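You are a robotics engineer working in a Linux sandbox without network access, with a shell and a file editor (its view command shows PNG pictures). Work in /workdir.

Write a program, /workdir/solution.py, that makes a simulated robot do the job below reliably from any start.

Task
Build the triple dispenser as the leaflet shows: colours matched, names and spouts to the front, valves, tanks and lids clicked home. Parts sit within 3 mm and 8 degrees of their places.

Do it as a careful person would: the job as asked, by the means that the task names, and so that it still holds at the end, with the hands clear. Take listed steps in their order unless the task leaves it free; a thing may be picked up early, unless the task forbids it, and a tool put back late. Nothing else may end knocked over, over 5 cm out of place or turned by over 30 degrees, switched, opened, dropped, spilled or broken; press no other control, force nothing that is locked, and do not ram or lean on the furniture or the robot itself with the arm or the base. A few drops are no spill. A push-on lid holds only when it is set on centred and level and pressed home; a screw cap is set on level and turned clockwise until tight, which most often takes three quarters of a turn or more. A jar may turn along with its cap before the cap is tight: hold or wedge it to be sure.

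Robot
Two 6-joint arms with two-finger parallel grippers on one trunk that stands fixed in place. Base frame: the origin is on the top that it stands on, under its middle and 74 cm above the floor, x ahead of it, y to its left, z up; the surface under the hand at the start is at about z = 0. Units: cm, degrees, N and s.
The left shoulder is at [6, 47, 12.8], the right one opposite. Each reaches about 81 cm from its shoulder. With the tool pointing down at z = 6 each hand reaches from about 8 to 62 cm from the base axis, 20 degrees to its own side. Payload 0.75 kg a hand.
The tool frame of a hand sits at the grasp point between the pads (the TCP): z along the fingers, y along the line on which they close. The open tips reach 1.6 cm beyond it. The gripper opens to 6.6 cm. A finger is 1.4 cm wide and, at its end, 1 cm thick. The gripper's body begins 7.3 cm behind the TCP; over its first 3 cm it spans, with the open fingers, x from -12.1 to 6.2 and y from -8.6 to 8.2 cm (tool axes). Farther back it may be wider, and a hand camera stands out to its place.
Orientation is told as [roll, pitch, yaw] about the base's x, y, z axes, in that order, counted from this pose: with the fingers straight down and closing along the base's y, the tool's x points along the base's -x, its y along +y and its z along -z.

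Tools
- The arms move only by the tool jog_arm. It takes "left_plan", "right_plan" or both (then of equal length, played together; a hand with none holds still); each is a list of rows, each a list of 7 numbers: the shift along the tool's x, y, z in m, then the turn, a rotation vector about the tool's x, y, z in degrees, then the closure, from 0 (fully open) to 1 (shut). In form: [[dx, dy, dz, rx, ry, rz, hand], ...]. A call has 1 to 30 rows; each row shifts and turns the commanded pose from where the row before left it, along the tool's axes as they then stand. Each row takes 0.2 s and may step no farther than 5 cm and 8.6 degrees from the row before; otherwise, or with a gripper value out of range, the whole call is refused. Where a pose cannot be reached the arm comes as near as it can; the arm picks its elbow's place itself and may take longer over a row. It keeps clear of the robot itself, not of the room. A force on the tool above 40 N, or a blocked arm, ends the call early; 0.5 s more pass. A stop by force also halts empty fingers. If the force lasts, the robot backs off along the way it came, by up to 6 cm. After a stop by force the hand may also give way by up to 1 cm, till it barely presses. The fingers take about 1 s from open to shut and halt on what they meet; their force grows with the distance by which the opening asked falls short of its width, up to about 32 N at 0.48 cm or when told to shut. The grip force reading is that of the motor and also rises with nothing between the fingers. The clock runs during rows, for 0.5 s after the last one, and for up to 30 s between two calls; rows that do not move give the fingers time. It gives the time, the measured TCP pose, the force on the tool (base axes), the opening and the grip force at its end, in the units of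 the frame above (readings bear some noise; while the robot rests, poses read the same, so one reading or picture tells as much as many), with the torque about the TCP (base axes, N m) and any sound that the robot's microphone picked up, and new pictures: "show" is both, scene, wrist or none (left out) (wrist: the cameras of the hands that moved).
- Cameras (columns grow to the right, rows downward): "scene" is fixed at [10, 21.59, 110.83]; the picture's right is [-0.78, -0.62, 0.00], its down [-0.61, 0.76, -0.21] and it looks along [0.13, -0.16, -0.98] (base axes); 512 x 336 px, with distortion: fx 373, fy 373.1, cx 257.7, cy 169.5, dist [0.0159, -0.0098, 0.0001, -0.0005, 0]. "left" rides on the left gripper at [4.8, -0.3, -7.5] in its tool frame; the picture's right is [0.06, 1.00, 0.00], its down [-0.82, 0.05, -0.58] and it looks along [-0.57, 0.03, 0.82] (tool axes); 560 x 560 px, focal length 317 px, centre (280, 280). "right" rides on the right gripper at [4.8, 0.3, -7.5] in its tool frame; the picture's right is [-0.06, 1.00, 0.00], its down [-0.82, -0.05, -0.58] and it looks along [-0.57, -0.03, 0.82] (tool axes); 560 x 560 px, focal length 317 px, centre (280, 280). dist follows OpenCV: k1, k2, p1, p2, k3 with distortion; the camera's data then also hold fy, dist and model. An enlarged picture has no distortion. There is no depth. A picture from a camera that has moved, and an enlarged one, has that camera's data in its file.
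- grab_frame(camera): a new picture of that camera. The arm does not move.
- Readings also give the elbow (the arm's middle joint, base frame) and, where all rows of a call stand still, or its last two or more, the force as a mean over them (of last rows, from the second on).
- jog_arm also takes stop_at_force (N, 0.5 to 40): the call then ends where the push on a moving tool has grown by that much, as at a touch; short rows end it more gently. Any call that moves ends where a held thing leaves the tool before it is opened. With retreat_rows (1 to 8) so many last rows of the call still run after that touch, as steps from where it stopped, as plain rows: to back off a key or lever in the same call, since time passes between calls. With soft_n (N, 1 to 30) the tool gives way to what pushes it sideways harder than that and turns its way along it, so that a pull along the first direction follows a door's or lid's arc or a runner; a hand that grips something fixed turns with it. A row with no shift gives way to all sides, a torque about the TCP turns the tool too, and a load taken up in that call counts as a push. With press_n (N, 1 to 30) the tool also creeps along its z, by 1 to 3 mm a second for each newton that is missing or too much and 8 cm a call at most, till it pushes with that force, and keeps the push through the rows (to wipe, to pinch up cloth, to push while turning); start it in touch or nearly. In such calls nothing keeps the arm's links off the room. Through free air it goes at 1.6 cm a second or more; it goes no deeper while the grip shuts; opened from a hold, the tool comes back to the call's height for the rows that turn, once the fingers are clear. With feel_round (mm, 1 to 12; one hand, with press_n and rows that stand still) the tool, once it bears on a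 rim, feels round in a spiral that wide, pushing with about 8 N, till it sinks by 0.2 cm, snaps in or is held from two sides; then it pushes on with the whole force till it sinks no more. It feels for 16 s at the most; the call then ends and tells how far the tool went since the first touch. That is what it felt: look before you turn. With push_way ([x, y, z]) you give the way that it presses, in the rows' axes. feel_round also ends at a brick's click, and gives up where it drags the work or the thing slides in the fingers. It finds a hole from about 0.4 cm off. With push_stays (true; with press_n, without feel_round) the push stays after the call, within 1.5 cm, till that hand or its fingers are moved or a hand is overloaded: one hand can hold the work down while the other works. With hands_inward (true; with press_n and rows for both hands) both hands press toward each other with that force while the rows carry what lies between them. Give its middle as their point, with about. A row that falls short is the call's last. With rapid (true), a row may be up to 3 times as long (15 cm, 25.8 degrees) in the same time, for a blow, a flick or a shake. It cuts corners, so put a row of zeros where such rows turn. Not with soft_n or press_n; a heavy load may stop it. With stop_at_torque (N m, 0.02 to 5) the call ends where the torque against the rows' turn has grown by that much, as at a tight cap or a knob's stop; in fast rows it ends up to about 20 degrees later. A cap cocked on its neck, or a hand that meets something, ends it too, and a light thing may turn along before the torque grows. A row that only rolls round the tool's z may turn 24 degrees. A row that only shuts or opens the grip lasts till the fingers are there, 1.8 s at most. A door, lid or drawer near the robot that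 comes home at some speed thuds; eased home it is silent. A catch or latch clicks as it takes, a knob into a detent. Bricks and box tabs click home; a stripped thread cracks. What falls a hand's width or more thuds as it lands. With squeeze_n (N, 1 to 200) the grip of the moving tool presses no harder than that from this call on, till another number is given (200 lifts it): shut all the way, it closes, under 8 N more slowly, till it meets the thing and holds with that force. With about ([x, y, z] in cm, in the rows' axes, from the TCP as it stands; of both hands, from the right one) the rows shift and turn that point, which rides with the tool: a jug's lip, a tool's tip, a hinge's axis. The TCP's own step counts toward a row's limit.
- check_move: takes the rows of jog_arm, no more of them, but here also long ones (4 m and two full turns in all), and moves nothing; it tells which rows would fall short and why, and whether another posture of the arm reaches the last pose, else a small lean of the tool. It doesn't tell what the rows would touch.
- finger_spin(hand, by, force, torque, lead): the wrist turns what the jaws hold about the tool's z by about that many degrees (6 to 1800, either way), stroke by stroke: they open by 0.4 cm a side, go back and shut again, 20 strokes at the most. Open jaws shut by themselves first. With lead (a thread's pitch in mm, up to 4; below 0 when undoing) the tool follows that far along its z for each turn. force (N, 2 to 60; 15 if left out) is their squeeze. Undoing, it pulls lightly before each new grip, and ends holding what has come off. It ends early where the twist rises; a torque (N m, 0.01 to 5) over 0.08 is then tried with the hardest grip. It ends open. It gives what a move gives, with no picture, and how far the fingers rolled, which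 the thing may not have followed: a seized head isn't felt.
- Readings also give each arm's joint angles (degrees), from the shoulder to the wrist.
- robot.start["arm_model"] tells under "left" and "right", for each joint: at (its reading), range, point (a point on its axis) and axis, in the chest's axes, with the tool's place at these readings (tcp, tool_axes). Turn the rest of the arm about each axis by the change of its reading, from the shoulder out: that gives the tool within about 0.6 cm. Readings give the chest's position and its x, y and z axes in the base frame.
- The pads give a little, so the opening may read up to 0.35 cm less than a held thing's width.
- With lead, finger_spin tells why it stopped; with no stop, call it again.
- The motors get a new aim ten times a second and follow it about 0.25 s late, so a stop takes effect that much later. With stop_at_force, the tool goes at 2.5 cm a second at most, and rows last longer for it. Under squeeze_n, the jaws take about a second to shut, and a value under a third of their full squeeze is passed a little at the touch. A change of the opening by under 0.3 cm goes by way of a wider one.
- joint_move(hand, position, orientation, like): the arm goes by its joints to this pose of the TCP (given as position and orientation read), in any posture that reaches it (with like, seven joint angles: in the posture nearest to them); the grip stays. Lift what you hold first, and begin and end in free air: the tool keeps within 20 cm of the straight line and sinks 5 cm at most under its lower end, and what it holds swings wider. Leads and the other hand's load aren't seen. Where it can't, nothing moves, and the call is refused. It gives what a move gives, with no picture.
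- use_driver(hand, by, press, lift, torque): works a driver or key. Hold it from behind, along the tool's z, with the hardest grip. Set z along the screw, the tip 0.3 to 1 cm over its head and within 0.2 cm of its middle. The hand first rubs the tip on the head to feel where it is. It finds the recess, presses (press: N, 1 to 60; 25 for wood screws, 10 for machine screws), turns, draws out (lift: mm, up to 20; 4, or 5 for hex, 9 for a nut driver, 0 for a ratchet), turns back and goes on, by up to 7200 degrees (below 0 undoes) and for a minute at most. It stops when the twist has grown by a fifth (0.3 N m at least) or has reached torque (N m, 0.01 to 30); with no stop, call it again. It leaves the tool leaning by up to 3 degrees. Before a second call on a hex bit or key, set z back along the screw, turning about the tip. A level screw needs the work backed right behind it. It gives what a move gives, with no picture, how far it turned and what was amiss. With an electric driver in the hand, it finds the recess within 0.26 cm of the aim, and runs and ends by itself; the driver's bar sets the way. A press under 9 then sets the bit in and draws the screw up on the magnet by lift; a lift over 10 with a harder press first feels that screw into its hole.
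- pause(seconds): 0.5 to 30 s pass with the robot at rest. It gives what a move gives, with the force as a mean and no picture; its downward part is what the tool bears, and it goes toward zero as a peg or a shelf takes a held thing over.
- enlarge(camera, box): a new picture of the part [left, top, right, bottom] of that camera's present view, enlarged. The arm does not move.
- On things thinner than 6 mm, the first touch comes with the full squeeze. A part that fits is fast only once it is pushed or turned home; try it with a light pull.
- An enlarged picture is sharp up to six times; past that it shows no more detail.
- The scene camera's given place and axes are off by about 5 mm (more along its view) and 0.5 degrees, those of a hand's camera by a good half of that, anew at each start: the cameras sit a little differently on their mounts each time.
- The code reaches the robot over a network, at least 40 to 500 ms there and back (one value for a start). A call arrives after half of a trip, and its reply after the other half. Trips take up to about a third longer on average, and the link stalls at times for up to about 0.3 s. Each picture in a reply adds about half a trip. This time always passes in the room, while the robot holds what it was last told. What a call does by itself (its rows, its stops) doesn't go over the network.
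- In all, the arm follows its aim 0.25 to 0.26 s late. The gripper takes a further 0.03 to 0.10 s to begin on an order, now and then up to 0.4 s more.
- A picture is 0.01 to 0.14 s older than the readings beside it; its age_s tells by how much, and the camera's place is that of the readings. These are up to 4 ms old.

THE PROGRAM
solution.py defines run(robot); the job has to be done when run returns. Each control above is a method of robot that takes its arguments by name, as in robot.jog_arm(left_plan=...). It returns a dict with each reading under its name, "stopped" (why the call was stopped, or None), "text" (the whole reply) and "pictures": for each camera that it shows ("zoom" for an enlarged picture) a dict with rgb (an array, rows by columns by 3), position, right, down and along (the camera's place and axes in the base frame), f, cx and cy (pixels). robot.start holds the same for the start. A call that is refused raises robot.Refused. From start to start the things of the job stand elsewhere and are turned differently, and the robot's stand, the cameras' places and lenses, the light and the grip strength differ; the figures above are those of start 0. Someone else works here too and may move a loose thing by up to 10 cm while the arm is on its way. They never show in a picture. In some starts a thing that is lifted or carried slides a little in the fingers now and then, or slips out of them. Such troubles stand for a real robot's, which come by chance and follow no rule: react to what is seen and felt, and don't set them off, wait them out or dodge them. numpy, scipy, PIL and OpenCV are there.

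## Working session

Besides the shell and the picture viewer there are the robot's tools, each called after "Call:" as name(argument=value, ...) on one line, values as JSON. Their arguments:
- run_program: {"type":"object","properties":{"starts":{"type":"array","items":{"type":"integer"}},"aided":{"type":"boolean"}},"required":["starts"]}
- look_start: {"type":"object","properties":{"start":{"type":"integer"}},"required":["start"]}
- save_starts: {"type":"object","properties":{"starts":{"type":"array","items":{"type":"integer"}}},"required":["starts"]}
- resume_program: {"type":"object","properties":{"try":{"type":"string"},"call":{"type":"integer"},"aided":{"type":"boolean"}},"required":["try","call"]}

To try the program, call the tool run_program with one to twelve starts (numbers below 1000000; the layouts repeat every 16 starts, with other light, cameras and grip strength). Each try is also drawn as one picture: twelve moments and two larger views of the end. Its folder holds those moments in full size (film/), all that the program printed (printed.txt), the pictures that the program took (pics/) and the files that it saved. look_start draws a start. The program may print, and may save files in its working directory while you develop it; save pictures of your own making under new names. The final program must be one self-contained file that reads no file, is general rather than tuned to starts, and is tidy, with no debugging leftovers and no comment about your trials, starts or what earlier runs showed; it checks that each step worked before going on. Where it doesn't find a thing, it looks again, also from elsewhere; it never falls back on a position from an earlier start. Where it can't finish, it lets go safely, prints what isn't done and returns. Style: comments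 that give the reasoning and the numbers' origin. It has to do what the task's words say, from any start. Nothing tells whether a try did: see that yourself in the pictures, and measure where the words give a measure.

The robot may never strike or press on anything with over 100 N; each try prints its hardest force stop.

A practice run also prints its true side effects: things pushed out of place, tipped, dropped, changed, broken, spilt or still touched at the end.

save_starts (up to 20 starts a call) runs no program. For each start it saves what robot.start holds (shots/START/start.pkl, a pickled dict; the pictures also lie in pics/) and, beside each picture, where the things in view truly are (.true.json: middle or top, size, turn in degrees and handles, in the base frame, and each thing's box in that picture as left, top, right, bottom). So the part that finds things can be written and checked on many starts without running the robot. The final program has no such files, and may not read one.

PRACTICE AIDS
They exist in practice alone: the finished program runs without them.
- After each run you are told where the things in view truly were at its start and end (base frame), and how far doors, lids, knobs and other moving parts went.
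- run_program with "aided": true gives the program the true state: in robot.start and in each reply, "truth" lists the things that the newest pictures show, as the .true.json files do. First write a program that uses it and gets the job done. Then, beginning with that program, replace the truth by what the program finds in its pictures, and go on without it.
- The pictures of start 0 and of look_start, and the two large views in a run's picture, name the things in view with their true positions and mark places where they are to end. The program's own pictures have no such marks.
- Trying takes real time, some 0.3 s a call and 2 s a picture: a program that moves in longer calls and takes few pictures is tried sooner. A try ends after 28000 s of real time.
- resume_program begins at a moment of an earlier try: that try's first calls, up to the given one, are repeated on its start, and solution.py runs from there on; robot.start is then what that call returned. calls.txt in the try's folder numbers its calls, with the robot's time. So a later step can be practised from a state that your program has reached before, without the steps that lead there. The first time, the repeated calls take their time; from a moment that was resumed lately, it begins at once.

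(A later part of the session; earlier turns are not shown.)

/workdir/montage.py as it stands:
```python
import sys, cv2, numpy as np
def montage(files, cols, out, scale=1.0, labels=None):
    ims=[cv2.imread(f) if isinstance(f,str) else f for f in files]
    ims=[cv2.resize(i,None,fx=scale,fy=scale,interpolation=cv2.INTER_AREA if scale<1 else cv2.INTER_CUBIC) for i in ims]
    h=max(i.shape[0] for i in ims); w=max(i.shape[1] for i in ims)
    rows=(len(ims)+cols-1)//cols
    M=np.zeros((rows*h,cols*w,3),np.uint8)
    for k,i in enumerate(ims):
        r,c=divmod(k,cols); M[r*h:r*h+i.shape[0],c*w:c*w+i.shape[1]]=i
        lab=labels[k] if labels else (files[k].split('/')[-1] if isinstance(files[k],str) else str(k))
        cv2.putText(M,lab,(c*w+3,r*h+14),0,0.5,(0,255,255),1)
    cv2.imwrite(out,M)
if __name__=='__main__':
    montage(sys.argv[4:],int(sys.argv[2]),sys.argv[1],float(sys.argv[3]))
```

```bash
cd /workdir; cat runs/014_start3/printed.txt | tail -7; grep -n -A22 "== .* tank" runs/014_start5/detail.txt | cut -c1-150 | head -30;  grep -A60 "== .* tank" runs/014_start5/detail.txt | grep -v " fit " | head -30; ls runs/014_start5/pics | grep png | tr '\n' ' '
```

```text
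orange cpu 17.037392099999998
plate [] [([27.3, 1.5, 1.8], -91.0, 0, [0.6, 3.0])]
valve ['snap'] [([35.2, 1.5, 5.4], -90.0, 0, [2.8, 8.0])]
seal ['pop'] [([36.5, 1.5, 7.0], 89.0, 0, [6.5, 7.4])]
tank ['snap', 'pop'] [([36.5, 1.5, 10.5], -140.0, 0, [6.5, 14.5])]
strainer ['snap'] [([36.4, 1.6, 14.1], -88.0, 0, [12.6, 15.6])]
lid ['snap', 'pop'] []
149:== green tank left [0. 0. 0.] -44.50690943560572
150-      fit 75 1 83 0.90 [ 0.18 -0.09 -0.18 -0.19  0.43 -0.69] [0.02 0.03 0.04 0.23 0.23 3.26]
151-      fit 76 1 93 0.89 [ 0.02 -0.01 -0.05 -0.07  0.3  -0.02] [0.02 0.03 0.03 0.22 0.19 1.76]
152-picked w 4.73 [-0.06 -0.03 -0.11 -0.27 -0.16 -0.3 ]
153-      fit 77 1 134 0.75 [ 0.    0.01  0.   -0.13  0.41  0.02] [0.01 0.02 0.01 0.16 0.2  0.68]
154-q [-50.79  24.5   73.85   0.    81.65  -6.28]
155-      fit 78 30 314 0.88 [ 0.04 -0.06  0.03 -0.31  0.01 -0.16] [0.01 0.01 0.03 0.14 0.18 0.05]
156-      fit 79 1 110 0.75 [ 0.03 -0.03  0.01 -0.28 -0.48  0.02] [0.04 0.03 0.01 0.23 0.42 0.68]
157-at t303 [-0.17 -0.12  2.75] [-0.25  0.19 -0.37] F [ 0.8 -1.   1.6] w 4.73 
158-      fit 80 30 322 0.87 [ 0.01 -0.03 -0.03 -0.14  0.05 -0.06] [0.01 0.01 0.02 0.14 0.18 0.04]
159-      fit 81 1 110 0.82 [ 0.   -0.01  0.   -0.07 -0.04  0.03] [0.04 0.03 0.01 0.26 0.37 0.68]
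160-      fit 82 30 251 0.46 [ 0.02 -0.01 -0.05  0.19  0.06  0.11] [0.01 0.01 0.02 0.15 0.2  0.07]
161-      fit 83 1 113 0.52 [-0.03  0.03 -0.04  0.27  0.29 -0.05] [0.01 0.01 0.08 0.1  0.15 0.64]
162-seen t303 [-0.15 -0.1   2.68] [ 0.    0.23 -0.44] F [ 0.8 -1.   1.6] w 4.73 
163-ready t307 [-0.06 -0.    1.94] [0.11 0.19 0.3 ] F [ 0.9 -1.3  1. ] w 4.73 
164-ready t308 [0.11 0.16 1.92] [ 0.41 -0.2  -0.09] F [-1.4  1.6 -0.2] w 4.73 
165-ready t309 [-0.2  -0.01  1.91] [ 0.08  0.49 -0.  ] F [-1.8  2.2 -0.6] w 4.73 
166-ready t311 [-0.    0.15  1.9 ] [0.39 0.08 0.  ] F [-2.5  3.6 -0.7] w 4.73 
167-ENTER t312 [ 0.12 -0.2   1.24] [-0.39 -0.17 -0.05] F [ 1.  -1.3  1.7] w 4.73 
168-down t313 [ 0.15 -0.21  0.82] [-0.53 -0.32 -0.07] F [ 0.7 -1.1  1.9] w 4.73 
169-down t315 [ 0.26 -0.36  0.76] [-0.87 -0.56 -0.08] F [ 3.  -2.9 12.1] w 4.73 
170-   3 t316 [ 0.09 -0.14  0.68] [-0.4  -0.17 -0.07] F [ 0.1 -0.6  1. ] w 4.73 pop
171-   6 t317 [-0.02  0.    0.44] [ 0.07  0.21 -0.06] F [-1.4  1.8  1.2] w 4.73 
== green tank left [0. 0. 0.] -44.50690943560572
picked w 4.73 [-0.06 -0.03 -0.11 -0.27 -0.16 -0.3 ]
q [-50.79  24.5   73.85   0.    81.65  -6.28]
at t303 [-0.17 -0.12  2.75] [-0.25  0.19 -0.37] F [ 0.8 -1.   1.6] w 4.73 
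seen t303 [-0.15 -0.1   2.68] [ 0.    0.23 -0.44] F [ 0.8 -1.   1.6] w 4.73 
ready t307 [-0.06 -0.    1.94] [0.11 0.19 0.3 ] F [ 0.9 -1.3  1. ] w 4.73 
ready t308 [0.11 0.16 1.92] [ 0.41 -0.2  -0.09] F [-1.4  1.6 -0.2] w 4.73 
ready t309 [-0.2  -0.01  1.91] [ 0.08  0.49 -0.  ] F [-1.8  2.2 -0.6] w 4.73 
ready t311 [-0.    0.15  1.9 ] [0.39 0.08 0.  ] F [-2.5  3.6 -0.7] w 4.73 
ENTER t312 [ 0.12 -0.2   1.24] [-0.39 -0.17 -0.05] F [ 1.  -1.3  1.7] w 4.73 
down t313 [ 0.15 -0.21  0.82] [-0.53 -0.32 -0.07] F [ 0.7 -1.1  1.9] w 4.73 
down t315 [ 0.26 -0.36  0.76] [-0.87 -0.56 -0.08] F [ 3.  -2.9 12.1] w 4.73 
   3 t316 [ 0.09 -0.14  0.68] [-0.4  -0.17 -0.07] F [ 0.1 -0.6  1. ] w 4.73 pop
   6 t317 [-0.02  0.    0.44] [ 0.07  0.21 -0.06] F [-1.4  1.8  1.2] w 4.73 
   9 t319 [ 0.02 -0.05  0.03] [ 0.14  0.28 -0.07] F [ 1.3 -1.4  2.4] w 4.73 
  12 t320 [ 0.08 -0.08 -0.13] [ 0.07  0.21 -0.08] F [-0.7  1.4 10.3] w 4.73 snap, snap
eased t321 [ 0.09 -0.05 -0.12] [0.14 0.14 0.02] F [-4.8  5.7  4.3] w 4.73 
seen t321 [ 0.05 -0.04 -0.14] [ 0.18  0.56 -0.08] F [-4.8  5.7  4.3] w 4.73 
opened t325 [ 0.03 -0.03 -0.14] [0.32 0.5  0.01] F [-2.6  3.6  1. ] w 6.03 
placed [  0.06  -0.02  -0.11  -0.21   0.52 -45.18]
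== strainer left [  0.   0. -75.] -59.504935037354976
picked w 4.45 [ 0.01  0.   -0.12  0.02  0.02  0.4 ]
q [-50.8   23.81  69.16   0.    87.03   8.71]
at t354 [-0.08  0.09  3.17] [ 0.05  0.12 -0.13] F [ 5.9 -7.3  2.2] w 4.45 
seen t354 [-0.08  0.11  3.18] [ 0.23  0.17 -0.11] F [ 5.9 -7.3  2.2] w 4.45 
ready t358 [0.06 0.12 2.44] [ 0.04 -0.01  0.12] F [ 5.3 -7.4  1.9] w 4.45 
ready t359 [-0.11 -0.03  2.25] [ 0.03 -0.02  0.11] F [ 1.5 -1.2  2.1] w 4.45 
ready t360 [-0.1  -0.04  2.2 ] [ 0.03 -0.02  0.1 ] F [-0.1 -0.3  2. ] w 4.45 
ready t362 [0.05 0.01 1.99] [-0.14  0.26 -0.42] F [-0.5  0.2  1.4] w 4.45 
ENTER t363 [0.13 0.08 1.3 ] [ 0.17 -0.05  0.67] F [ 1.  -0.9  2.2] w 4.45 
000_left.png 000_right.png 000_scene.png 004_left.png 007_left.png 009_left.png 012_left.png 014_left.png 017_left.png 018_zoom.png 019_zoom.png 022_left.png 023_zoom.png 026_left.png 028_left.png 031_left.png 034_left.png 038_right.png 041_right.png 043_right.png 044_zoom.png 046_zoom.png 048_right.png 051_right.png 052_zoom.png 055_right.png 057_right.png 060_right.png 063_right.png 065_right.png 072_right.png 075_right.png 077_right.png 078_zoom.png 084_right.png 085_zoom.png 089_right.png 090_zoom.png 093_right.png 094_zoom.png 098_right.png 099_zoom.png 105_right.png 106_zoom.png 109_right.png 110_zoom.png 118_right.png 119_zoom.png 124_right.png 125_right.png 129_left.png 131_left.png 138_left.png 140_left.png 142_left.png 143_zoom.png 152_left.png 153_zoom.png 158_left.png 159_left.png 161_left.png 163_left.png 170_left.png 172_left.png 174_left.png 175_zoom.png 182_left.png 183_zoom.png 186_left.png 187_zoom.png 196_left.png 197_zoom.png 202_left.png 203_left.png 205_left.png 207_left.png 214_left.png 216_left.png 218_left.png 219_zoom.png 233_left.png 234_zoom.png 239_left.png 240_left.png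 242_left.png 243_zoom.png 245_left.png 247_left.png 254_left.png 256_left.png 258_left.png 259_zoom.png 270_left.png 271_zoom.png 275_left.png 276_left.png 278_left.png 280_left.png 287_left.png 289_left.png 291_left.png 292_zoom.png 302_left.png 303_zoom.png 307_left.png 308_left.png 310_left.png 311_zoom.png 
```

```bash
cd /workdir; p=runs/014_start5/pics; python3 montage.py v/a.png 4 0.8 $p/175_zoom.png $p/183_zoom.png $p/197_zoom.png $p/207_left.png $p/216_left.png $p/219_zoom.png $p/234_zoom.png runs/014_start5/side_tank.jpg $p/259_zoom.png $p/271_zoom.png $p/292_zoom.png runs/014_start5/side_lid.jpg
```

```text
(no output)
```

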